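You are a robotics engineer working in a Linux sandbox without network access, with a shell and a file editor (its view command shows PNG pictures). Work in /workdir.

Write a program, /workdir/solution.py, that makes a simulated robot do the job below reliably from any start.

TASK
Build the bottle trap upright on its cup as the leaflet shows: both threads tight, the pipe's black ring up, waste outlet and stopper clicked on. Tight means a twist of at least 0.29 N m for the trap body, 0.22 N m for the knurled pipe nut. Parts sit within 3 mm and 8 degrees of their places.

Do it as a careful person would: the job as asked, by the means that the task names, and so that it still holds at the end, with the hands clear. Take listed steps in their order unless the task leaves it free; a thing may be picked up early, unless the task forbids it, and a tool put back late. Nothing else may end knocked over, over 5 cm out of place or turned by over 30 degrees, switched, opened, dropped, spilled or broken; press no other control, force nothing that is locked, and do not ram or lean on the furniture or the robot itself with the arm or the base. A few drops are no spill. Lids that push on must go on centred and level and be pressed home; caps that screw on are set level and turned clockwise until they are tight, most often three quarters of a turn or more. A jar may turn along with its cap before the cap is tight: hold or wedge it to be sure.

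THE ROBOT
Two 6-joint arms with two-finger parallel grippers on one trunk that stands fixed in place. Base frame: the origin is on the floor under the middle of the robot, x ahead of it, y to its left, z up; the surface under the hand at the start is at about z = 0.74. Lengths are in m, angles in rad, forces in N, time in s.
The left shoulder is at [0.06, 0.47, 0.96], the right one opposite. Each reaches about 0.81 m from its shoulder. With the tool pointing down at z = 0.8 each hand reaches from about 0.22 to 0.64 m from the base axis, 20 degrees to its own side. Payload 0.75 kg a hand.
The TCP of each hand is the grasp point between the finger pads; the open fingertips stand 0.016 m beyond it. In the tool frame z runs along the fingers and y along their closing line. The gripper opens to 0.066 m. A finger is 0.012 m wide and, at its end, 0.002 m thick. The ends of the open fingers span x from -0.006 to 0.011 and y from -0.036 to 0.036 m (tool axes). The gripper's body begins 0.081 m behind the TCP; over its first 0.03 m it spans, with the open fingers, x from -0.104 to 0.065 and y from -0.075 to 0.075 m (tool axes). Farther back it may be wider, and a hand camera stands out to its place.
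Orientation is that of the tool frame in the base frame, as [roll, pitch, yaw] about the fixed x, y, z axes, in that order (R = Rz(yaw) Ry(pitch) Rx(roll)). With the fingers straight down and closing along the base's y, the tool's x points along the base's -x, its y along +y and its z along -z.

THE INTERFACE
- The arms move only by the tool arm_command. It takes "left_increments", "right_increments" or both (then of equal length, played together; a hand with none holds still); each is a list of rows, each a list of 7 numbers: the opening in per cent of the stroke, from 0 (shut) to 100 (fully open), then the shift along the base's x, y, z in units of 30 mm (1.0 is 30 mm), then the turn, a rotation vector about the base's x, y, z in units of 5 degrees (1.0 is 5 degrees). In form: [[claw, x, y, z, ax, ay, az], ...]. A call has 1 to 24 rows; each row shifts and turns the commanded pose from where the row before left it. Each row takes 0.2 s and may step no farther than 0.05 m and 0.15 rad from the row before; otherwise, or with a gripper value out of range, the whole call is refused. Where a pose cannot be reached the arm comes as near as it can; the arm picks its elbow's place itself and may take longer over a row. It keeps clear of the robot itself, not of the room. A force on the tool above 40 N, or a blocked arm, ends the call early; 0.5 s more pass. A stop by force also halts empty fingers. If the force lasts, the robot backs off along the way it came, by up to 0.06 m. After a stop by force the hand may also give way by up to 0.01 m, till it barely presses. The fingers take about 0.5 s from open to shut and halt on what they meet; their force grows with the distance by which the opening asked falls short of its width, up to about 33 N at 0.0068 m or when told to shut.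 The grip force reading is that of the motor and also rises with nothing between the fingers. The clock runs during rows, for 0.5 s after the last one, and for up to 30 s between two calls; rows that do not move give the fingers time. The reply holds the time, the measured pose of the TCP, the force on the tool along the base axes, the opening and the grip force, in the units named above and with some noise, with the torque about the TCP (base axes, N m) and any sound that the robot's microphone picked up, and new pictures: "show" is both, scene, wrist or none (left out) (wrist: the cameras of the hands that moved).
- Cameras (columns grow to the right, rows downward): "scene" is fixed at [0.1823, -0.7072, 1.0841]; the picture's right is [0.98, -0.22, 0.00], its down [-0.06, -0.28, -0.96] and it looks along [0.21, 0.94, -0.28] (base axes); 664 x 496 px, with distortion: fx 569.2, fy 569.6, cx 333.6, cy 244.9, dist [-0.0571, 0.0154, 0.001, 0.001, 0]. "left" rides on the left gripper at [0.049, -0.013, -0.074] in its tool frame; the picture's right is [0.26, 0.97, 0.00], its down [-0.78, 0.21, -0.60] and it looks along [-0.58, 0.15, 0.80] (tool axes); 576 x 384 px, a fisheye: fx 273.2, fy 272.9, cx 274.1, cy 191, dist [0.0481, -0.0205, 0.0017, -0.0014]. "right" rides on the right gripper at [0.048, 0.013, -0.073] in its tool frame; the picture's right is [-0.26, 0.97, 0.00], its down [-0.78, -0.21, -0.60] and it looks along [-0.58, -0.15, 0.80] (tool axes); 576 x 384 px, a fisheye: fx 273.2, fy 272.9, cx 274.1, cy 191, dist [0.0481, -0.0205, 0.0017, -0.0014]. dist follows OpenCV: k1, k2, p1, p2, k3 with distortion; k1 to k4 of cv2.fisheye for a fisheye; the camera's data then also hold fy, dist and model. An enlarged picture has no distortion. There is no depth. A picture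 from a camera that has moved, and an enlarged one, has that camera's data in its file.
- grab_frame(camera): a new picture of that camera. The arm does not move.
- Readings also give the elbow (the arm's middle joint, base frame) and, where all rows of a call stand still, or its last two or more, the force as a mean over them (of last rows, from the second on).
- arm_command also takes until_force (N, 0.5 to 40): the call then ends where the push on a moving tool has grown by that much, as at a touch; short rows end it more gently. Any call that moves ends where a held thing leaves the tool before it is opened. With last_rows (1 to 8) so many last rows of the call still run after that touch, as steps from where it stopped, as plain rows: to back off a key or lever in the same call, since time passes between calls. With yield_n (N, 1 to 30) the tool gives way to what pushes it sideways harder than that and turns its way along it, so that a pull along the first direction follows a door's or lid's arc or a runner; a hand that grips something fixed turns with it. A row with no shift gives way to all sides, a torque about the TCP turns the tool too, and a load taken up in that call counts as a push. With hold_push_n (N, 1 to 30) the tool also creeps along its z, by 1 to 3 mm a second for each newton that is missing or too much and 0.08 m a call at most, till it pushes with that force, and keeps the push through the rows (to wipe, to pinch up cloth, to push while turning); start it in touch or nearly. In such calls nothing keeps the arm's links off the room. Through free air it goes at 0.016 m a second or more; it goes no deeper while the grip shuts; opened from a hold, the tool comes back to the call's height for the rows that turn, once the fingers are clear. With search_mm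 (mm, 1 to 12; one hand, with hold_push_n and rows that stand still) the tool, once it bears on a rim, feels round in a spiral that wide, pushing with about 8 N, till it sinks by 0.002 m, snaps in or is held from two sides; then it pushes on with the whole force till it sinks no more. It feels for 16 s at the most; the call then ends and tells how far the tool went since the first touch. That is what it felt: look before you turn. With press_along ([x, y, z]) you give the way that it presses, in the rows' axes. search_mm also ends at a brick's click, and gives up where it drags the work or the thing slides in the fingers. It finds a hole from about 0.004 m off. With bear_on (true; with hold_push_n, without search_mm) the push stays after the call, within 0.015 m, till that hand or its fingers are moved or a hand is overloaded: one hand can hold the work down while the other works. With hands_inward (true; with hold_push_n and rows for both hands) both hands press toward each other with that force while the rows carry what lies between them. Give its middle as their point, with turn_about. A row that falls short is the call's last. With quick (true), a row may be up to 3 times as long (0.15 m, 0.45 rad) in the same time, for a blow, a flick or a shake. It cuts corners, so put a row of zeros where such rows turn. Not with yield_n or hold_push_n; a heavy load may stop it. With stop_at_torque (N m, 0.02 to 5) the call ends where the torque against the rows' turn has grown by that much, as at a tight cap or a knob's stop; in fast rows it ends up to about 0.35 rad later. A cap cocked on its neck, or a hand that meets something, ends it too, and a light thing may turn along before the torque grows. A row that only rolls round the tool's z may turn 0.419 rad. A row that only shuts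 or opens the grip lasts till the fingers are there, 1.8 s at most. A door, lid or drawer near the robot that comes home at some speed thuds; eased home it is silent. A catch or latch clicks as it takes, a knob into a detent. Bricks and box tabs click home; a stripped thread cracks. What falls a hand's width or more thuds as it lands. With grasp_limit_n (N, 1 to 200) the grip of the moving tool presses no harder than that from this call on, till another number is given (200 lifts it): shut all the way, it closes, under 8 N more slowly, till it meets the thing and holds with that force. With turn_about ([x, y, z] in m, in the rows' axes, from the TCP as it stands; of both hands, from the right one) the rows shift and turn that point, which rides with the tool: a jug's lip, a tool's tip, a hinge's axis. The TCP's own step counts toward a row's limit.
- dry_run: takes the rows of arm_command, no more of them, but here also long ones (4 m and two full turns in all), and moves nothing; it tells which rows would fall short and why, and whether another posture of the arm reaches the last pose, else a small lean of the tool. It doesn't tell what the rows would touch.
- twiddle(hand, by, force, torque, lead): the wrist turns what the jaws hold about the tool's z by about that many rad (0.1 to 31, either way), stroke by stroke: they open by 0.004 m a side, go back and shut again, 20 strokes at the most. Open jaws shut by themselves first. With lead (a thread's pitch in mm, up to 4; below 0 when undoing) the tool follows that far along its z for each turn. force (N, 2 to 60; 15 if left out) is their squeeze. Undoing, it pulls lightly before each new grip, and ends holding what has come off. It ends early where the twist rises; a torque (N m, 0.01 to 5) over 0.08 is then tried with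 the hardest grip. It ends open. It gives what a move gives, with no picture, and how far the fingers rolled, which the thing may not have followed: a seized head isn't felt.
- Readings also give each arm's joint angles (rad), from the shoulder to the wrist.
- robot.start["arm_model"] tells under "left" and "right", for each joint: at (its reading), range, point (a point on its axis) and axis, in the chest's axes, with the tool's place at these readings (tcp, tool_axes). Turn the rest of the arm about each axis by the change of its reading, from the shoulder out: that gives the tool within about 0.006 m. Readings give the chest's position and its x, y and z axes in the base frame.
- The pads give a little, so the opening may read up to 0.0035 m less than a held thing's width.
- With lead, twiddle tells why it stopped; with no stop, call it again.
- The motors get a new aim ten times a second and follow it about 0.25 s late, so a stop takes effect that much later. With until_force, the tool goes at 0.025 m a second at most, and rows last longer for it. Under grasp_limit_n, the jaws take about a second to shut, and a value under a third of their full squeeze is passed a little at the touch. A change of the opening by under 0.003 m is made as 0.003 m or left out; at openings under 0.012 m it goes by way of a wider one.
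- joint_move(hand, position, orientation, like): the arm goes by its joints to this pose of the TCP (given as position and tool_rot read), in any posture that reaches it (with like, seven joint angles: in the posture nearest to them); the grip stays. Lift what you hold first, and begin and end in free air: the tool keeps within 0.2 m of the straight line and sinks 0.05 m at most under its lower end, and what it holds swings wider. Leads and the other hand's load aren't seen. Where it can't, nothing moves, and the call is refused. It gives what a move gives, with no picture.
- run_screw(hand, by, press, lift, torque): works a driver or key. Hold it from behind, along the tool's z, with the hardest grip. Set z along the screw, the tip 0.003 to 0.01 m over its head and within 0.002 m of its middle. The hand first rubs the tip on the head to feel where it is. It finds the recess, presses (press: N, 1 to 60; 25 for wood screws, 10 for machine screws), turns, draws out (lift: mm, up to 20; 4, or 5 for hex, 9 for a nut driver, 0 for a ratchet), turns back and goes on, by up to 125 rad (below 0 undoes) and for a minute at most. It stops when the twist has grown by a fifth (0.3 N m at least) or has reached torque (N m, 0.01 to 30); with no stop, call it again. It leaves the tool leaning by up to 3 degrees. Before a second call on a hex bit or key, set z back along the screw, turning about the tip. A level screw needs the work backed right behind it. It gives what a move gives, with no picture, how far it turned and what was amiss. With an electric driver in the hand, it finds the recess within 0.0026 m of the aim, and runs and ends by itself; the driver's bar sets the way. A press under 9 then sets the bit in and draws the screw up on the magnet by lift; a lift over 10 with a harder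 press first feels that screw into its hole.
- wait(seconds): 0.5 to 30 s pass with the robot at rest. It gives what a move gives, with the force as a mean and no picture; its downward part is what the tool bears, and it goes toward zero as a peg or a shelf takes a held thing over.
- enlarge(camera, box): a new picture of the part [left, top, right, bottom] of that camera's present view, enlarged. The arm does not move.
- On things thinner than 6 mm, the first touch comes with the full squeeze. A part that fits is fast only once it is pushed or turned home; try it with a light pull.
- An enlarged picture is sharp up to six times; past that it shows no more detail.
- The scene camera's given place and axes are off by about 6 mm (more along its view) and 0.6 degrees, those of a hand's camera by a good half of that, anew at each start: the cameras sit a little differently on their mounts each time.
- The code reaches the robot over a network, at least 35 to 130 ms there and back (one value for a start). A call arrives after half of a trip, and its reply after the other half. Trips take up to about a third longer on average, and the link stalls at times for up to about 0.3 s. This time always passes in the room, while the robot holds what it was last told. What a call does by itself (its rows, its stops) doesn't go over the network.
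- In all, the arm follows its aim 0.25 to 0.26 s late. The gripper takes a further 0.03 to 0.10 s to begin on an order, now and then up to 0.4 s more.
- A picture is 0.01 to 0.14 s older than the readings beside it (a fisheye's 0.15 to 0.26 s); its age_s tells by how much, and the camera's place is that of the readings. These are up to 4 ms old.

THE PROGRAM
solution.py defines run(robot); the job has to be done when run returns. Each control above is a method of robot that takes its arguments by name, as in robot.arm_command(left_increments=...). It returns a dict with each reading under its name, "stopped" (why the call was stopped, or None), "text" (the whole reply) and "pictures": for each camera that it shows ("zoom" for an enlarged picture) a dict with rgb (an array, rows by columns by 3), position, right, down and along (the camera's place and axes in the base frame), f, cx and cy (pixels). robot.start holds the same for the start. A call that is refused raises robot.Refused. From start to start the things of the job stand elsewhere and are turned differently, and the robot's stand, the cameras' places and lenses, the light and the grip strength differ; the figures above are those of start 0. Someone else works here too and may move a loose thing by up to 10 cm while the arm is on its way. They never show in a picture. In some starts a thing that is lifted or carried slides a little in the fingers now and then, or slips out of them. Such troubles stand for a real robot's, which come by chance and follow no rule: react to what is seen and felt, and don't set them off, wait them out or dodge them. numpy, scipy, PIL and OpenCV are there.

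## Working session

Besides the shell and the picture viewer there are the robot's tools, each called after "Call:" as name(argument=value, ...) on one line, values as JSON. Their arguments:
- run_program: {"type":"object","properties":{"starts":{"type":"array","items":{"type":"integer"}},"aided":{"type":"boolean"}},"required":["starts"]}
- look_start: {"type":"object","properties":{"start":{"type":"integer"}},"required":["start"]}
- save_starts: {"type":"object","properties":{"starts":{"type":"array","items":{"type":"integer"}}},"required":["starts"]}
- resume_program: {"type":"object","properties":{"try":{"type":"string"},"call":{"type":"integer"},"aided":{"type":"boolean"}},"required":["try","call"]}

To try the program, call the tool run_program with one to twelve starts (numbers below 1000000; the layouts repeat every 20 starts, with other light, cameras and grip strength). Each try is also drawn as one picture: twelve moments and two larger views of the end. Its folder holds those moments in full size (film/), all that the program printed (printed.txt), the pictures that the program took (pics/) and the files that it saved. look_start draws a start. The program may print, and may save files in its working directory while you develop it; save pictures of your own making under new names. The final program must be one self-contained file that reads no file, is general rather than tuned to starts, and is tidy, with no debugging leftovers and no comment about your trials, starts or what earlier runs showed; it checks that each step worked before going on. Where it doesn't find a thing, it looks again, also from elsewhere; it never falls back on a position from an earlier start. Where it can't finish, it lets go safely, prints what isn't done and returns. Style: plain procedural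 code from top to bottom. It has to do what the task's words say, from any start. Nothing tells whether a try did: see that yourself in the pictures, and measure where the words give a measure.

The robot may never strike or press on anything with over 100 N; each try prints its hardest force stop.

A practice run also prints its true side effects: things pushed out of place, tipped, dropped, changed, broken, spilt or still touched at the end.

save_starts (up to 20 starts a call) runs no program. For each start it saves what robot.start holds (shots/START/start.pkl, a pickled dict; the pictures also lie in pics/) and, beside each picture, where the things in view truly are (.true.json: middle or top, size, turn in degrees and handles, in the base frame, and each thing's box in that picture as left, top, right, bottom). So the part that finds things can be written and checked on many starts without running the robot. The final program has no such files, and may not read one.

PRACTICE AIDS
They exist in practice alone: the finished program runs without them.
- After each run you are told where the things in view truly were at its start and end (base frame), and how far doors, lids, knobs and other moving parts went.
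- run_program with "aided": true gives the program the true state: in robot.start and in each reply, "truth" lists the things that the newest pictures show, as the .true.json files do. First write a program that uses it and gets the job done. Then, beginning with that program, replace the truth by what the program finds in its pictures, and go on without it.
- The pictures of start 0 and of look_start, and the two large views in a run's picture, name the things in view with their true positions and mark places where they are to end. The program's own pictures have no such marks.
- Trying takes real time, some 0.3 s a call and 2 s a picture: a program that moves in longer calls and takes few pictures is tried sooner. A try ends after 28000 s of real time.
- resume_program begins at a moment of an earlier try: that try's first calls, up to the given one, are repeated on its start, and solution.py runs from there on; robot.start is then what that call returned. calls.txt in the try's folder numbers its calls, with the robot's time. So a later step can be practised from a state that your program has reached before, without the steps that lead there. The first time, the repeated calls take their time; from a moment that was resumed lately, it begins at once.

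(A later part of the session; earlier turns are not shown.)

Call:
run_program(starts=[0,1,2,3,4,5,6,7,8,9], aided=true)

```text
start 0: the program ran to its end; ended at 18 s after 16 calls; force stops 0; side effects: none; picture: runs/025_start0/film.png
truly, at the start (base frame, m): trap cup middle [0.449, 0.11, 0.77], turned -66.0 degrees; cup seal middle [0.343, 0.283, 0.755], turned -103.0 degrees; inlet pipe middle [0.486, -0.089, 0.795], turned -78.0 degrees; pipe washer middle [0.409, 0.35, 0.756], turned -103.0 degrees; hair sieve middle [0.403, -0.108, 0.762], turned -78.0 degrees; trap body middle [0.51, 0.297, 0.783], turned -103.0 degrees; knurled pipe nut middle [0.32, -0.126, 0.755], turned -78.0 degrees; waste outlet middle [0.46, -0.182, 0.765], turned -78.0 degrees; mushroom stopper middle [0.368, -0.203, 0.755], turned -78.0 degrees; brown waste tray middle [0.407, -0.148, 0.745], turned -78.0 degrees; brown trap tray middle [0.434, 0.303, 0.746], turned -103.0 degrees; bottle trap leaflet middle [0.741, 0.095, 0.873], turned -85.0 degrees
truly, at the end (base frame, m): trap cup middle [0.449, 0.11, 0.77], turned -66.0 degrees; cup seal middle [0.343, 0.283, 0.755], turned -103.0 degrees; inlet pipe middle [0.486, -0.089, 0.795], turned -78.0 degrees; pipe washer middle [0.409, 0.35, 0.756], turned -103.0 degrees; hair sieve middle [0.403, -0.108, 0.762], turned -78.0 degrees; trap body middle [0.51, 0.297, 0.783], turned -103.0 degrees; knurled pipe nut middle [0.32, -0.126, 0.755], turned -78.0 degrees; waste outlet middle [0.46, -0.182, 0.765], turned -78.0 degrees; mushroom stopper middle [0.368, -0.203, 0.755], turned -78.0 degrees; brown trap tray middle [0.434, 0.303, 0.746], turned -103.0 degrees; brown waste tray middle [0.407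, -0.148, 0.745], turned -78.0 degrees
left True [ 53.23 -13.21 -74.07]
right True [ 53.69  14.07 -80.51]

start 1: the program ran to its end; ended at 19 s after 16 calls; force stops 0; side effects: none; picture: runs/025_start1/film.png
truly, at the start (base frame, m): trap cup middle [0.39, 0.247, 0.77], turned -69.0 degrees; cup seal middle [0.297, 0.415, 0.755], turned -95.0 degrees; inlet pipe middle [0.453, 0.041, 0.795], turned -95.0 degrees; pipe washer middle [0.354, 0.491, 0.756], turned -95.0 degrees; hair sieve middle [0.368, 0.048, 0.762], turned -95.0 degrees; trap body middle [0.461, 0.452, 0.783], turned -95.0 degrees; knurled pipe nut middle [0.284, 0.056, 0.755], turned -95.0 degrees; waste outlet middle [0.401, -0.04, 0.765], turned -95.0 degrees; mushroom stopper middle [0.306, -0.031, 0.755], turned -95.0 degrees; brown waste tray middle [0.36, 0.009, 0.745], turned -95.0 degrees; brown trap tray middle [0.385, 0.448, 0.746], turned -95.0 degrees; bottle trap leaflet middle [0.681, 0.163, 0.873], turned -91.0 degrees
truly, at the end (base frame, m): trap cup middle [0.39, 0.247, 0.77], turned -69.0 degrees; cup seal middle [0.297, 0.415, 0.755], turned -95.0 degrees; inlet pipe middle [0.453, 0.041, 0.795], turned -95.0 degrees; pipe washer middle [0.354, 0.491, 0.756], turned -95.0 degrees; hair sieve middle [0.368, 0.048, 0.762], turned -95.0 degrees; trap body middle [0.461, 0.452, 0.783], turned -95.0 degrees; knurled pipe nut middle [0.284, 0.056, 0.755], turned -95.0 degrees; waste outlet middle [0.401, -0.04, 0.765], turned -95.0 degrees; mushroom stopper middle [0.306, -0.031, 0.755], turned -95.0 degrees; brown trap tray middle [0.385, 0.448, 0.746], turned -95.0 degrees; brown waste tray middle [0.36, 0.009, 0.745], turned -95.0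 degrees; bottle trap leaflet middle [0.681, 0.163, 0.873], turned -91.0 degrees
left True [ 45.34 -11.12 -66.89]
right True [ 48.14  13.33 -78.99]

start 2: the program ran to its end; ended at 18 s after 16 calls; force stops 0; side effects: none; picture: runs/025_start2/film.png
truly, at the start (base frame, m): trap cup middle [0.438, 0.161, 0.77], turned -81.0 degrees; cup seal middle [0.318, 0.302, 0.755], turned -85.0 degrees; inlet pipe middle [0.51, -0.047, 0.795], turned -91.0 degrees; pipe washer middle [0.361, 0.386, 0.756], turned -85.0 degrees; hair sieve middle [0.425, -0.046, 0.762], turned -91.0 degrees; trap body middle [0.473, 0.366, 0.783], turned -85.0 degrees; knurled pipe nut middle [0.34, -0.045, 0.755], turned -91.0 degrees; waste outlet middle [0.464, -0.131, 0.765], turned -91.0 degrees; mushroom stopper middle [0.369, -0.13, 0.755], turned -91.0 degrees; brown waste tray middle [0.419, -0.086, 0.745], turned -91.0 degrees; brown trap tray middle [0.399, 0.349, 0.746], turned -85.0 degrees; bottle trap leaflet middle [0.703, 0.066, 0.873], turned -81.0 degrees
truly, at the end (base frame, m): trap cup middle [0.438, 0.161, 0.77], turned -81.0 degrees; cup seal middle [0.318, 0.302, 0.755], turned -85.0 degrees; inlet pipe middle [0.51, -0.047, 0.795], turned -91.0 degrees; pipe washer middle [0.361, 0.386, 0.756], turned -85.0 degrees; hair sieve middle [0.425, -0.046, 0.762], turned -91.0 degrees; trap body middle [0.473, 0.366, 0.783], turned -85.0 degrees; knurled pipe nut middle [0.34, -0.045, 0.755], turned -91.0 degrees; waste outlet middle [0.464, -0.131, 0.765], turned -91.0 degrees; mushroom stopper middle [0.369, -0.13, 0.755], turned -91.0 degrees; brown trap tray middle [0.399, 0.349, 0.746], turned -85.0 degrees; brown waste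 tray middle [0.419, -0.086, 0.745], turned -91.0 degrees
left True [ 46.93 -10.26 -76.89]
right True [ 54.1   15.35 -78.8 ]

start 3: the program ran to its end; ended at 17 s after 16 calls; force stops 0; side effects: none; picture: runs/025_start3/film.png
truly, at the start (base frame, m): trap cup middle [0.379, 0.116, 0.77], turned -109.0 degrees; cup seal middle [0.289, 0.32, 0.755], turned -95.0 degrees; inlet pipe middle [0.465, -0.056, 0.795], turned -90.0 degrees; pipe washer middle [0.347, 0.395, 0.756], turned -95.0 degrees; hair sieve middle [0.38, -0.056, 0.762], turned -90.0 degrees; trap body middle [0.453, 0.356, 0.783], turned -95.0 degrees; knurled pipe nut middle [0.295, -0.056, 0.755], turned -90.0 degrees; waste outlet middle [0.419, -0.141, 0.765], turned -90.0 degrees; mushroom stopper middle [0.324, -0.141, 0.755], turned -90.0 degrees; brown waste tray middle [0.375, -0.096, 0.745], turned -90.0 degrees; brown trap tray middle [0.378, 0.352, 0.746], turned -95.0 degrees; bottle trap leaflet middle [0.655, 0.131, 0.873], turned -94.0 degrees
truly, at the end (base frame, m): trap cup middle [0.379, 0.116, 0.77], turned -109.0 degrees; cup seal middle [0.289, 0.32, 0.755], turned -95.0 degrees; inlet pipe middle [0.465, -0.056, 0.795], turned -90.0 degrees; pipe washer middle [0.347, 0.395, 0.756], turned -95.0 degrees; hair sieve middle [0.38, -0.056, 0.762], turned -90.0 degrees; trap body middle [0.453, 0.356, 0.783], turned -95.0 degrees; knurled pipe nut middle [0.295, -0.056, 0.755], turned -90.0 degrees; waste outlet middle [0.419, -0.141, 0.765], turned -90.0 degrees; mushroom stopper middle [0.324, -0.141, 0.755], turned -90.0 degrees; brown trap tray middle [0.378, 0.352, 0.746], turned -95.0 degrees; brown waste tray middle [0.375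, -0.096, 0.745], turned -90.0 degrees; bottle trap leaflet middle [0.655, 0.131, 0.873], turned -94.0 degrees
left True [ 50.71 -14.37 -76.  ]
right True [ 50.    12.64 -70.12]

start 4: the program ran to its end; ended at 19 s after 16 calls; force stops 0; side effects: none; picture: runs/025_start4/film.png
truly, at the start (base frame, m): trap cup middle [0.471, 0.198, 0.77], turned -105.0 degrees; cup seal middle [0.328, 0.361, 0.755], turned -90.0 degrees; inlet pipe middle [0.491, -0.02, 0.795], turned -91.0 degrees; pipe washer middle [0.378, 0.441, 0.756], turned -90.0 degrees; hair sieve middle [0.406, -0.018, 0.762], turned -91.0 degrees; trap body middle [0.488, 0.412, 0.783], turned -90.0 degrees; knurled pipe nut middle [0.321, -0.016, 0.755], turned -91.0 degrees; waste outlet middle [0.444, -0.104, 0.765], turned -91.0 degrees; mushroom stopper middle [0.349, -0.102, 0.755], turned -91.0 degrees; brown waste tray middle [0.4, -0.058, 0.745], turned -91.0 degrees
truly, at the end (base frame, m): trap cup middle [0.471, 0.198, 0.77], turned -105.0 degrees; cup seal middle [0.328, 0.361, 0.755], turned -90.0 degrees; inlet pipe middle [0.491, -0.02, 0.795], turned -91.0 degrees; pipe washer middle [0.378, 0.441, 0.756], turned -90.0 degrees; hair sieve middle [0.406, -0.018, 0.762], turned -91.0 degrees; trap body middle [0.488, 0.412, 0.783], turned -90.0 degrees; knurled pipe nut middle [0.321, -0.016, 0.755], turned -91.0 degrees; waste outlet middle [0.444, -0.104, 0.765], turned -91.0 degrees; mushroom stopper middle [0.349, -0.102, 0.755], turned -91.0 degrees; brown trap tray middle [0.413, 0.401, 0.746], turned -90.0 degrees; brown waste tray middle [0.4, -0.058, 0.745], turned -91.0 degrees
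left True [ 45.41 -16.22 -75.46]
right True [ 52.44  14.26 -78.62]

start 5: the program ran to its end; ended at 17 s after 16 calls; force stops 0; side effects: none; picture: runs/025_start5/film.png
truly, at the start (base frame, m): trap cup middle [0.413, 0.019, 0.77], turned -123.0 degrees; cup seal middle [0.282, 0.209, 0.755], turned -88.0 degrees; inlet pipe middle [0.456, -0.145, 0.795], turned -87.0 degrees; pipe washer middle [0.329, 0.291, 0.756], turned -88.0 degrees; hair sieve middle [0.371, -0.148, 0.762], turned -87.0 degrees; trap body middle [0.44, 0.265, 0.783], turned -88.0 degrees; knurled pipe nut middle [0.287, -0.152, 0.755], turned -87.0 degrees; waste outlet middle [0.415, -0.232, 0.765], turned -87.0 degrees; mushroom stopper middle [0.32, -0.236, 0.755], turned -87.0 degrees; brown trap tray middle [0.365, 0.252, 0.746], turned -88.0 degrees; brown waste tray middle [0.368, -0.189, 0.745], turned -87.0 degrees; bottle trap leaflet middle [0.648, -0.014, 0.873], turned -92.0 degrees
truly, at the end (base frame, m): trap cup middle [0.413, 0.019, 0.77], turned -123.0 degrees; cup seal middle [0.282, 0.209, 0.755], turned -88.0 degrees; inlet pipe middle [0.456, -0.145, 0.795], turned -87.0 degrees; pipe washer middle [0.329, 0.291, 0.756], turned -88.0 degrees; hair sieve middle [0.371, -0.148, 0.762], turned -87.0 degrees; trap body middle [0.44, 0.265, 0.783], turned -88.0 degrees; knurled pipe nut middle [0.287, -0.152, 0.755], turned -87.0 degrees; waste outlet middle [0.415, -0.232, 0.765], turned -87.0 degrees; mushroom stopper middle [0.32, -0.236, 0.755], turned -87.0 degrees; brown waste tray middle [0.368, -0.189, 0.745], turned -87.0 degrees; brown trap tray middle [0.365, 0.252, 0.746], turned -88.0 degrees; bottle trap leaflet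 middle [0.648, -0.014, 0.873], turned -92.0 degrees
left True [ 44.77 -13.04 -73.42]
right True [ 46.52  12.24 -72.44]

start 6: the program ran to its end; ended at 18 s after 16 calls; force stops 0; side effects: none; picture: runs/025_start6/film.png
truly, at the start (base frame, m): trap cup middle [0.371, 0.116, 0.77], turned -103.0 degrees; cup seal middle [0.292, 0.266, 0.755], turned -91.0 degrees; inlet pipe middle [0.448, -0.119, 0.795], turned -85.0 degrees; pipe washer middle [0.344, 0.345, 0.756], turned -91.0 degrees; hair sieve middle [0.363, -0.126, 0.762], turned -85.0 degrees; trap body middle [0.453, 0.314, 0.783], turned -91.0 degrees; knurled pipe nut middle [0.279, -0.134, 0.755], turned -85.0 degrees; waste outlet middle [0.41, -0.208, 0.765], turned -85.0 degrees; mushroom stopper middle [0.316, -0.216, 0.755], turned -85.0 degrees; brown waste tray middle [0.362, -0.167, 0.745], turned -85.0 degrees; brown trap tray middle [0.378, 0.305, 0.746], turned -91.0 degrees; bottle trap leaflet middle [0.676, 0.147, 0.873], turned -84.0 degrees
truly, at the end (base frame, m): trap cup middle [0.371, 0.116, 0.77], turned -103.0 degrees; cup seal middle [0.292, 0.266, 0.755], turned -91.0 degrees; inlet pipe middle [0.448, -0.119, 0.795], turned -85.0 degrees; pipe washer middle [0.344, 0.345, 0.756], turned -91.0 degrees; hair sieve middle [0.363, -0.126, 0.762], turned -85.0 degrees; trap body middle [0.453, 0.314, 0.783], turned -91.0 degrees; knurled pipe nut middle [0.279, -0.134, 0.755], turned -85.0 degrees; waste outlet middle [0.41, -0.208, 0.765], turned -85.0 degrees; mushroom stopper middle [0.316, -0.216, 0.755], turned -85.0 degrees; brown waste tray middle [0.362, -0.167, 0.745], turned -85.0 degrees; brown trap tray middle [0.378,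 0.305, 0.746], turned -91.0 degrees; bottle trap leaflet middle [0.676, 0.147, 0.873], turned -84.0 degrees
left True [ 50.6  -12.77 -75.96]
right True [ 46.58  16.84 -75.87]

start 7: the program ran to its end; ended at 19 s after 16 calls; force stops 0; side effects: none; picture: runs/025_start7/film.png
truly, at the start (base frame, m): trap cup middle [0.458, 0.254, 0.77], turned -92.0 degrees; cup seal middle [0.346, 0.41, 0.755], turned -91.0 degrees; inlet pipe middle [0.5, 0.055, 0.795], turned -80.0 degrees; pipe washer middle [0.398, 0.488, 0.756], turned -91.0 degrees; hair sieve middle [0.416, 0.04, 0.762], turned -80.0 degrees; trap body middle [0.507, 0.456, 0.783], turned -91.0 degrees; knurled pipe nut middle [0.333, 0.025, 0.755], turned -80.0 degrees; waste outlet middle [0.471, -0.037, 0.765], turned -80.0 degrees; mushroom stopper middle [0.377, -0.054, 0.755], turned -80.0 degrees; brown waste tray middle [0.418, -0.001, 0.745], turned -80.0 degrees; brown trap tray middle [0.431, 0.448, 0.746], turned -91.0 degrees; bottle trap leaflet middle [0.688, 0.265, 0.873], turned -90.0 degrees
truly, at the end (base frame, m): trap cup middle [0.458, 0.254, 0.77], turned -92.0 degrees; cup seal middle [0.346, 0.41, 0.755], turned -91.0 degrees; inlet pipe middle [0.5, 0.055, 0.795], turned -80.0 degrees; pipe washer middle [0.398, 0.488, 0.756], turned -91.0 degrees; hair sieve middle [0.416, 0.04, 0.762], turned -80.0 degrees; trap body middle [0.507, 0.456, 0.783], turned -91.0 degrees; knurled pipe nut middle [0.333, 0.025, 0.755], turned -80.0 degrees; waste outlet middle [0.471, -0.037, 0.765], turned -80.0 degrees; mushroom stopper middle [0.377, -0.054, 0.755], turned -80.0 degrees; brown trap tray middle [0.431, 0.448, 0.746], turned -91.0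 degrees; brown waste tray middle [0.418, -0.001, 0.745], turned -80.0 degrees; bottle trap leaflet middle [0.688, 0.265, 0.873], turned -90.0 degrees
left True [ 50.8  -10.43 -77.62]
right True [ 44.49  12.28 -74.36]

start 8: the program ran to its end; ended at 18 s after 16 calls; force stops 0; side effects: none; picture: runs/025_start8/film.png
truly, at the start (base frame, m): trap cup middle [0.449, 0.159, 0.77], turned -89.0 degrees; cup seal middle [0.311, 0.366, 0.755], turned -95.0 degrees; inlet pipe middle [0.508, 0.012, 0.795], turned -77.0 degrees; pipe washer middle [0.367, 0.441, 0.756], turned -95.0 degrees; hair sieve middle [0.425, -0.007, 0.762], turned -77.0 degrees; trap body middle [0.474, 0.403, 0.783], turned -95.0 degrees; knurled pipe nut middle [0.342, -0.025, 0.755], turned -77.0 degrees; waste outlet middle [0.483, -0.081, 0.765], turned -77.0 degrees; mushroom stopper middle [0.39, -0.102, 0.755], turned -77.0 degrees; brown waste tray middle [0.429, -0.047, 0.745], turned -77.0 degrees; brown trap tray middle [0.399, 0.399, 0.746], turned -95.0 degrees; bottle trap leaflet middle [0.731, 0.2, 0.873], turned -85.0 degrees
truly, at the end (base frame, m): trap cup middle [0.449, 0.159, 0.77], turned -89.0 degrees; cup seal middle [0.311, 0.366, 0.755], turned -95.0 degrees; inlet pipe middle [0.508, 0.012, 0.795], turned -77.0 degrees; pipe washer middle [0.367, 0.441, 0.756], turned -95.0 degrees; hair sieve middle [0.425, -0.007, 0.762], turned -77.0 degrees; trap body middle [0.474, 0.403, 0.783], turned -95.0 degrees; knurled pipe nut middle [0.342, -0.025, 0.755], turned -77.0 degrees; waste outlet middle [0.483, -0.081, 0.765], turned -77.0 degrees; mushroom stopper middle [0.39, -0.102, 0.755], turned -77.0 degrees; brown trap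 tray middle [0.399, 0.399, 0.746], turned -95.0 degrees; brown waste tray middle [0.429, -0.047, 0.745], turned -77.0 degrees; bottle trap leaflet middle [0.731, 0.2, 0.873], turned -85.0 degrees
left True [ 49.4  -13.83 -75.73]
right True [ 49.69  17.65 -76.99]

start 9: the program ran to its end; ended at 18 s after 16 calls; force stops 0; side effects: none; picture: runs/025_start9/film.png
truly, at the start (base frame, m): trap cup middle [0.455, 0.123, 0.77], turned -110.0 degrees; cup seal middle [0.316, 0.313, 0.755], turned -90.0 degrees; inlet pipe middle [0.509, -0.081, 0.795], turned -100.0 degrees; pipe washer middle [0.367, 0.393, 0.756], turned -90.0 degrees; hair sieve middle [0.425, -0.067, 0.762], turned -100.0 degrees; trap body middle [0.477, 0.363, 0.783], turned -90.0 degrees; knurled pipe nut middle [0.341, -0.052, 0.755], turned -100.0 degrees; waste outlet middle [0.45, -0.157, 0.765], turned -100.0 degrees; mushroom stopper middle [0.356, -0.141, 0.755], turned -100.0 degrees; brown waste tray middle [0.413, -0.105, 0.745], turned -100.0 degrees; brown trap tray middle [0.402, 0.353, 0.746], turned -90.0 degrees
truly, at the end (base frame, m): trap cup middle [0.455, 0.123, 0.77], turned -110.0 degrees; cup seal middle [0.316, 0.313, 0.755], turned -90.0 degrees; inlet pipe middle [0.509, -0.081, 0.795], turned -100.0 degrees; pipe washer middle [0.367, 0.393, 0.756], turned -90.0 degrees; hair sieve middle [0.425, -0.067, 0.762], turned -100.0 degrees; trap body middle [0.477, 0.363, 0.783], turned -90.0 degrees; knurled pipe nut middle [0.341, -0.052, 0.755], turned -100.0 degrees; waste outlet middle [0.45, -0.157, 0.765], turned -100.0 degrees; mushroom stopper middle [0.356, -0.141, 0.755], turned -100.0 degrees; brown trap tray middle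 [0.402, 0.353, 0.746], turned -90.0 degrees; brown waste tray middle [0.413, -0.105, 0.745], turned -100.0 degrees; bottle trap leaflet middle [0.694, 0.152, 0.873], turned -93.0 degrees
left True [ 49.67 -14.09 -76.48]
right True [ 50.39  13.9  -79.07]
```

```bash
cd /workdir; ls; ls dev; wc -l dev/p*.py dev/x*.py dev/dbg.py; cat dev/p1_geo.py dev/p2_shapes.py
```

```text
__pycache__
dev
pics
runs
shots
solution.py
start0
view
a1.py
a10.py
a11.py
a2.py
a3.py
a4.py
a5.py
a6.py
a7.py
a8.py
a9.py
b1.py
b2.py
b3.py
b4.py
b5.py
c1.py
c2.py
dbg.py
e1.py
e10.py
e11.py
e12.py
e13.py
e14.py
e15.py
e16.py
e17.py
e18.py
e19.py
e2.py
e20.py
e21.py
e3.py
e4.py
e5.py
e6.py
e7.py
e8.py
e9.py
explib.py
fingers.pkl
fit0.py
fits004.pkl
fits005.pkl
kin.py
last.sh
lib.py
m1.py
mk.sh
mot.py
p1_geo.py
p2_shapes.py
p3_vis.py
p4_mot.py
p5_see.py
param_shapes.py
s1.py
shapes.py
sheet.py
showfits.py
sym.pkl
vis.py
vis_old.py
x1.py
x2.py
x3.py
   19 dev/p1_geo.py
   17 dev/p2_shapes.py
  239 dev/p3_vis.py
  178 dev/p4_mot.py
   83 dev/p5_see.py
   15 dev/param_shapes.py
   36 dev/x1.py
   49 dev/x2.py
   10 dev/x3.py
   75 dev/dbg.py
  721 total
import math

import cv2
import numpy as np
from scipy.spatial import ConvexHull
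from scipy.spatial.transform import Rotation

UP = np.array([0.0, 0.0, 1.0])
HANDS = ("left", "right")
TABLE = 0.74
WIDE = 0.066
STIFFNESS = np.array([43.0, 265.0, 227.0, 10.4, 37.0, 10.4])
SAG = np.array([0.0, 16.5, 10.5, 0.0, 0.0, 0.0]) / 1000
FRICTION = np.array([2.5, 12.6, 7.5, 3.6, 4.3, 1.5]) / 1000
SCATTER = np.array([0.00055] * 3 + [0.0022] * 3)

state = {}
arms = {}
sightings = []

# Half cross-sections of the parts as (radius, height, marks) in mm. R marks a rim that shows as an edge,
# S a face that gives a silhouette.
SECTIONS = {
    "cup": [(0, 0, ""), (25.3, 0, ""), (26.2, 0.8, "RS"), (26.2, 41.4, ""), (27, 41.4, "RS"), (27, 44.6, "R"), (22.5, 44.6, "RS"), (22.5, 59, "R"), (21.5, 60, "R"), (19.5, 60, "R"), (19.5, 40.9, "R"), (22, 40.9, ""), (22, 4.7, "R"), (0, 4.7, "")],
    "seal": [(23.7, 0, "R"), (26.5, 0, ""), (27, 0.5, "RS"), (27, 4.6, "R"), (26.6, 5, ""), (23.7, 5, "R")],
    "washer": [(17.1, 0, "R"), (19.6, 0, ""), (20, 0.4, "RS"), (20, 5.5, "R"), (19.5, 6, ""), (17.1, 6, "R")],
    "body": [(23.5, 0, ""), (25.3, 0, ""), (26.8, 1.5, "RS"), (26.8, 17.1, "R"), (25, 17.1, "S"), (25, 60.3, "R"), (23, 62.9, ""), (20, 62.9, "RS"), (20, 75.2, "R"), (19.2, 76, "R"), (17.2, 76, "R"), (17.2, 61.9, "R"), (21, 61.9, ""), (21, 17, ""), (23.5, 17, "")],
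    "spout": [(12.3, 20, ""), (15.9, 20, "S"), (15.9, 55, "R"), (12.3, 55, "R")],
    "pipe": [(12.8, 0, ""), (14.8, 0, ""), (16, 1.2, "RS"), (16, 89, "RS"), (16, 94.6, "RS"), (16, 98.6, "R"), (14.8, 100, "R"), (12.8, 100, "R")],
    "nut": [(21.4, 0, "R"), (25, 0, "RS"), (25, 18.6, "R"), (23.5, 20.2, "R"), (16.6, 20.2, "R"), (16.6, 16.9, "R"), (21.4, 16.9, "")],
    "outlet": [(16.5, 0, ""), (20.2, 0, ""), (20.5, 0.4, "RS"), (20.5, 37.3, ""), (29, 37.3, "RS"), (29, 38.7, "R"), (27.8, 40, "R"), (18.4, 40, "R"), (16.9, 37.1, "R"), (16.9, 17.2, ""), (11.8, 17.2, "R"), (11.8, 14.4, "R"), (16.5, 14.4, "")],
    "sieve": [(0, 0, ""), (15.3, 0, ""), (16.2, 0.9, "RS"), (16.2, 10.9, "R"), (12.4, 10.9, "R"), (12.4, 2, ""), (4.5, 2, "S"), (4.5, 32.9, "R"), (3.5, 34, "R"), (0, 34, "")],
    "stopper": [(0, 8, ""), (5, 8, ""), (5, 0, ""), (11.4, 0, ""), (11.9, 0.5, "RS"), (11.9, 8, ""), (26.7, 8, ""), (27, 8.3, "RS"), (27, 14.2, "RS"), (22, 15.9, "S"), (16, 17.4, "S"), (9, 18.5, "S"), (0, 19, "")],
}
PROFILES = {name: np.array([corner[:2] for corner in section]) / 1000 for name, section in SECTIONS.items()}
SPOUT_HEIGHT = 0.0408
```

```bash
cd /workdir; cat dev/p3_vis.py
```

```text
# Corners of a finger in tool axes, y counted from its side of the gap.
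FINGER = np.array([[x, y, z] for z, xs, ys in ((16, (-1.5, 8.3), (0, 1.9)), (-14, (-12, 14.4), (2.9, 15)), (-45, (-23, 28), (5.9, 29)), (-85, (-25, 25), (9, 30))) for x in xs for y in ys]) / 1000
FINGER_FACES = np.unique(ConvexHull(FINGER).equations.round(6), axis=0)
FINGER_EDGES = ((3, 7), (2, 0), (0, 4))


def unit(vector):
    return np.asarray(vector, float) / np.linalg.norm(vector)


def turn(vector):
    return Rotation.from_rotvec(vector).as_matrix()


def turn_between(a, b):
    return Rotation.from_matrix(b @ a.T).as_rotvec()


def nearest_rotation(matrix):
    u, _, vt = np.linalg.svd(matrix)
    return u @ vt


def across(axis, hint):
    first = hint - axis * (hint @ axis)
    first = unit(first if np.linalg.norm(first) > 1e-9 else np.cross(axis, [0.6, 0.8, 0.0]))
    return first, np.cross(axis, first)


def project(view, points):
    local = (np.asarray(points) - view["at"]) @ view["axes"]
    x, y, z = local[..., 0], local[..., 1], local[..., 2]
    if view.get("model") == "fisheye":
        radius = np.hypot(x, y) + 1e-12
        angle = np.arctan2(radius, z)
        k, a2 = view["dist"], angle * angle
        scale = angle * (1 + a2 * (k[0] + a2 * (k[1] + a2 * (k[2] + a2 * k[3])))) / radius
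    else:
        scale = 1 / np.maximum(z, 1e-4)
    return np.stack([view["cx"] + view["f"] * scale * x, view["cy"] + view.get("fy", view["f"]) * scale * y], -1)


def make_view(picture, at, axes, fingers=()):
    smooth = cv2.GaussianBlur(np.sqrt(picture["rgb"].astype(np.float32) + 8) * 16, (0, 0), 0.9)
    return {**picture, "at": at, "axes": axes, "fingers": fingers, "smooth": smooth}


def inside(view, pixels, margin=4):
    height, width = view["rgb"].shape[:2]
    return (pixels[..., 0] > margin) & (pixels[..., 0] < width - margin) & (pixels[..., 1] > margin) & (pixels[..., 1] < height - margin)


def behind_fingers(view, points):
    hit = np.zeros(len(points), bool)
    for origin, axes in view["fingers"]:
        normals = FINGER_FACES[:, :3] @ axes.T
        start = normals @ (view["at"] - origin) + FINGER_FACES[:, 3] - 0.0007
        rate = (points - view["at"]) @ normals.T
        crossing = -start / np.where(np.abs(rate) < 1e-12, 1e-12, rate)
        enter, leave = np.where(rate < 0, crossing, 0).max(1), np.where(rate >= 0, crossing, 1).min(1)
        hit |= enter < np.minimum(leave, 1)
    return hit


def behind_part(name, base, axis, eye, points):
    """Which points a turned part hides from the eye."""
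    profile = PROFILES[name]
    start, ray = points - base, eye - points
    z0, dz = start @ axis, ray @ axis
    a = (ray * ray).sum(1) - dz * dz
    b = (start * ray).sum(1) - z0 * dz
    c = (start * start).sum(1) - z0 * z0
    r1, z1 = profile[:, :1], profile[:, 1:]
    r2, z2 = np.roll(r1, -1, 0), np.roll(z1, -1, 0)
    rise = np.where(np.abs(z2 - z1) < 2e-6, 2e-6, z2 - z1)
    slope = (r2 - r1) / rise
    r0, dr = r1 + slope * (z0 - z1), slope * dz
    qa, qb, qc = a - dr * dr, b - r0 * dr, c - r0 * r0
    disc = qb * qb - qa * qc
    root = np.sqrt(np.maximum(disc, 0))
    hit = np.zeros(len(points), bool)
    for sign in (-1, 1):
        t = (-qb + sign * root) / np.where(np.abs(qa) < 1e-14, 1e-14, qa)
        share = (z0 + t * dz - z1) / rise
        hit |= ((disc > 0) & (t > 0) & (t < 1) & (share >= 0) & (share <= 1)).any(0)
    return hit


def part_edges(name, base, axis, eye, spacing):
    """Points and tangents on the rims and the silhouette of a turned part."""
    profile = PROFILES[name]
    e1, e2 = across(axis, eye - base)
    far, high = (eye - base) @ e1, (eye - base) @ axis
    step = np.roll(profile, -1, 0) - profile
    normal = np.stack([step[:, 1], -step[:, 0]], 1) / np.linalg.norm(step, axis=1)[:, None]
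    rows = [np.zeros((0, 10))]
    for i, (_, _, marks) in enumerate(SECTIONS[name]):
        (r, z), (nr, nz) = profile[i], normal[i]
        if "R" in marks:
            count = max(16, int(2 * math.pi * r / spacing))
            phi = (np.arange(count) + 0.5) * 2 * math.pi / count
            rows.append(np.stack(np.broadcast_arrays(phi, r, z, *unit(normal[i] + normal[i - 1]), 1.0, 0.0, 0.0, i, 0.0), 1))
        if "S" in marks and abs(cosine := (r - nz * (high - z) / nr) / max(far, 1e-6)) < 0.97:
            length = np.linalg.norm(step[i])
            count = max(1, int(length / spacing))
            share = np.tile((np.arange(count) + 0.5) / count, 2)
            phi = np.repeat([1, -1], count) * math.acos(cosine)
            rows.append(np.stack(np.broadcast_arrays(phi, r + share * step[i, 0], z + share * step[i, 1], nr, nz, 0.0, *step[i] / length, i, share), 1))
    phi, r, z, nr, nz, tphi, tr, tz, corner, share = np.vstack(rows).T[:, :, None]
    radial = np.cos(phi) * e1 + np.sin(phi) * e2
    return base + r * radial + z * axis, tphi * np.cross(axis, radial) + tr * radial + tz * axis, nr * radial + nz * axis, np.hstack([corner, share, radial])


def solids(thing):
    """The turned solids of a thing: name, foot and axis of each."""
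    found = [(name, thing["base"] + height * thing["axis"], thing["axis"]) for name, height in thing["parts"].items()]
    if "body" in thing["parts"] and thing.get("spout") is not None:
        found.append(("spout", thing["base"] + (thing["parts"]["body"] + SPOUT_HEIGHT) * thing["axis"], across(thing["axis"], thing["spout"])[0]))
    return found


def in_sight(view, points, things):
    seen = inside(view, project(view, points)) & ~behind_fingers(view, points)
    for thing in things:
        for solid in solids(thing):
            seen[seen] = ~behind_part(*solid, view["at"], points[seen])
    return seen


def outline(view, thing, spacing, others=()):
    """The edge points of a thing that the camera sees, with their tangents."""
    points, tangents, outward, _ = map(np.vstack, zip(*(part_edges(*solid, view["at"], spacing) for solid in solids(thing))))
    seen = in_sight(view, points + 1e-4 * outward, [thing, *others])
    return points[seen], tangents[seen]


def edge_normals(view, points, tangents):
    pixels = project(view, points)
    along = project(view, points + 1e-4 * tangents) - pixels
    along /= np.linalg.norm(along, axis=-1)[..., None] + 1e-12
    return pixels, np.stack([-along[..., 1], along[..., 0]], -1)


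def find_edges(view, pixels, normals, reach):
    """Offsets and strengths of the strongest edges on the normal through each pixel."""
    offsets = np.arange(-reach - 2, reach + 3, dtype=float)
    line = 0
    for side in (-2, 0, 2):
        at = (pixels + side * normals[:, ::-1] * [1, -1])[:, None] + offsets[:, None] * normals[:, None]
        line = line + cv2.remap(view["smooth"], at.astype(np.float32), None, cv2.INTER_LINEAR, borderMode=cv2.BORDER_REPLICATE) / 3
    slope = np.linalg.norm(line[:, 2:] - line[:, :-2], axis=2) / 2
    before, here, after = slope[:, :-2], slope[:, 1:-1], slope[:, 2:]
    peak = np.where((here > before) & (here >= after), here, 0)
    shift = offsets[2:-2] + np.clip(0.5 * (before - after) / np.minimum(before - 2 * here + after, -1e-9), -0.5, 0.5)
    best = np.argsort(-peak, 1)[:, :5]
    peak = np.take_along_axis(peak, best, 1)
    return np.take_along_axis(shift, best, 1), peak ** 2 / (peak ** 2 + 1.5 ** 2)


def edge_field(view, blur):
    """Smoothed edge direction of each pixel as a double-angle vector."""
    gx = cv2.Sobel(view["smooth"], cv2.CV_32F, 1, 0) / 8
    gy = cv2.Sobel(view["smooth"], cv2.CV_32F, 0, 1) / 8
    xx, yy, xy = (gx * gx).sum(2), (gy * gy).sum(2), (gx * gy).sum(2)
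    return cv2.GaussianBlur(np.dstack([xx - yy, 2 * xy]) / (xx + yy + 14)[..., None], (0, 0), blur)


def edge_score(field, pixels, normals):
    value = cv2.remap(field, pixels.astype(np.float32), None, cv2.INTER_LINEAR)
    nx, ny = normals[..., 0], normals[..., 1]
    return (value[..., 0] * (nx * nx - ny * ny) + value[..., 1] * 2 * nx * ny).mean(-1)


def snap(view, points, tangents, centre, blur, stiffness, pull):
    """The shift and turn about centre that lay model edges on the picture's edges, and the share that match."""
    pixels, normals = edge_normals(view, points, tangents)
    offsets, strengths = find_edges(view, pixels, normals, int(3 * blur + 2))
    slope = np.stack([((project(view, points + 1e-5 * e) - pixels) * normals).sum(1) / 1e-5 for e in np.eye(3)], 1)
    jacobian = np.hstack([slope, np.cross(points - centre, slope)])
    move = np.zeros(6)
    for _ in range(6):
        belief = strengths * np.exp(-0.5 * ((offsets - (jacobian @ move)[:, None]) / blur) ** 2)
        belief /= (belief.sum(1)[:, None] + 0.15) * blur ** 2
        move = np.linalg.solve(jacobian.T @ (belief.sum(1)[:, None] * jacobian) + np.diag(stiffness), jacobian.T @ (belief * offsets).sum(1) + stiffness * pull)
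    return move, (strengths * np.exp(-0.5 * ((offsets - (jacobian @ move)[:, None]) / 1.2) ** 2)).max(1).mean()


def height_of(thing):
    return max(height + PROFILES[name][:, 1].max() for name, height in thing["parts"].items())


def refine(view, thing, others=(), blurs=(5, 3, 2, 1.3, 1, 1), lean=0.05):
    thing, upright = {**thing, "match": 0.0}, thing["axis"]
    stiffness = np.array([1e4, 1e4, 1e4, *[10 / lean ** 2] * 3])
    for blur in blurs:
        points, tangents = outline(view, thing, 0.001, others)
        if len(points) < 30:
            return {**thing, "match": 0.0}
        centre = points.mean(0)
        move, thing["match"] = snap(view, points, tangents, centre, blur, stiffness, np.r_[0, 0, 0, np.cross(thing["axis"], upright)])
        thing["base"], thing["axis"] = centre + move[:3] + turn(move[3:]) @ (thing["base"] - centre), turn(move[3:]) @ thing["axis"]
    return thing


def fit(view, thing, others=(), span=0.012, depth=0.012, lean=0.05):
    """The place and axis near the given ones at which a thing best matches the picture."""
    points, tangents = outline(view, thing, 0.003, others)
    if len(points) < 10:
        return {**thing, "match": 0.0}
    ray = points.mean(0) - view["at"]
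    e1, e2 = across(unit(ray), view["axes"][:, 0])
    field = edge_field(view, max(1, 0.0006 * view["f"] / np.linalg.norm(ray)))
    grid = np.arange(-span, span + 1e-9, 0.001)
    plane = (grid[:, None, None] * e1 + grid[:, None] * e2).reshape(-1, 3)
    starts = []
    for deep in np.linspace(-depth, depth, 2 * math.ceil(depth / 0.004) + 1):
        shifts = plane + deep * unit(ray)
        scores = edge_score(field, *edge_normals(view, points + shifts[:, None], tangents))
        starts.append((scores.max(), shifts[scores.argmax()]))
    starts.sort(key=lambda start: -start[0])
    return max((refine(view, {**thing, "base": thing["base"] + shift}, others, lean=lean) for _, shift in starts[:4]), key=lambda found: found["match"])


def find_mount(picture, at, axes, gap):
    """Where a hand's camera sits in tool axes, from the edges of the fingers in its picture."""
    view = make_view(picture, at, axes)
    share = np.linspace(0.08, 0.92, 16)[:, None]
    edges = [((FINGER[a] + [0, gap / 2, 0]) * [1, side, 1], (FINGER[b] - FINGER[a]) * [1, side, 1]) for side in (-1, 1) for a, b in FINGER_EDGES]
    points = np.vstack([start + share * way for start, way in edges])
    tangents = np.repeat([unit(way) for _, way in edges], len(share), 0)
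    grid = np.arange(-0.0105, 0.011, 0.00075)
    shifts = np.stack(np.meshgrid(grid, grid, grid), -1).reshape(-1, 3)
    view["at"] = at - shifts[edge_score(edge_field(view, 2.0), *edge_normals(view, points + shifts[:, None], tangents)).argmax()]
    for blur in (3, 2, 1, 1):
        seen = inside(view, project(view, points))
        move, match = snap(view, points[seen], tangents[seen], view["at"], blur, np.array([1e4] * 3 + [1e9] * 3), np.zeros(6))
        view["at"] = view["at"] - move[:3]
    return view["at"], match
```

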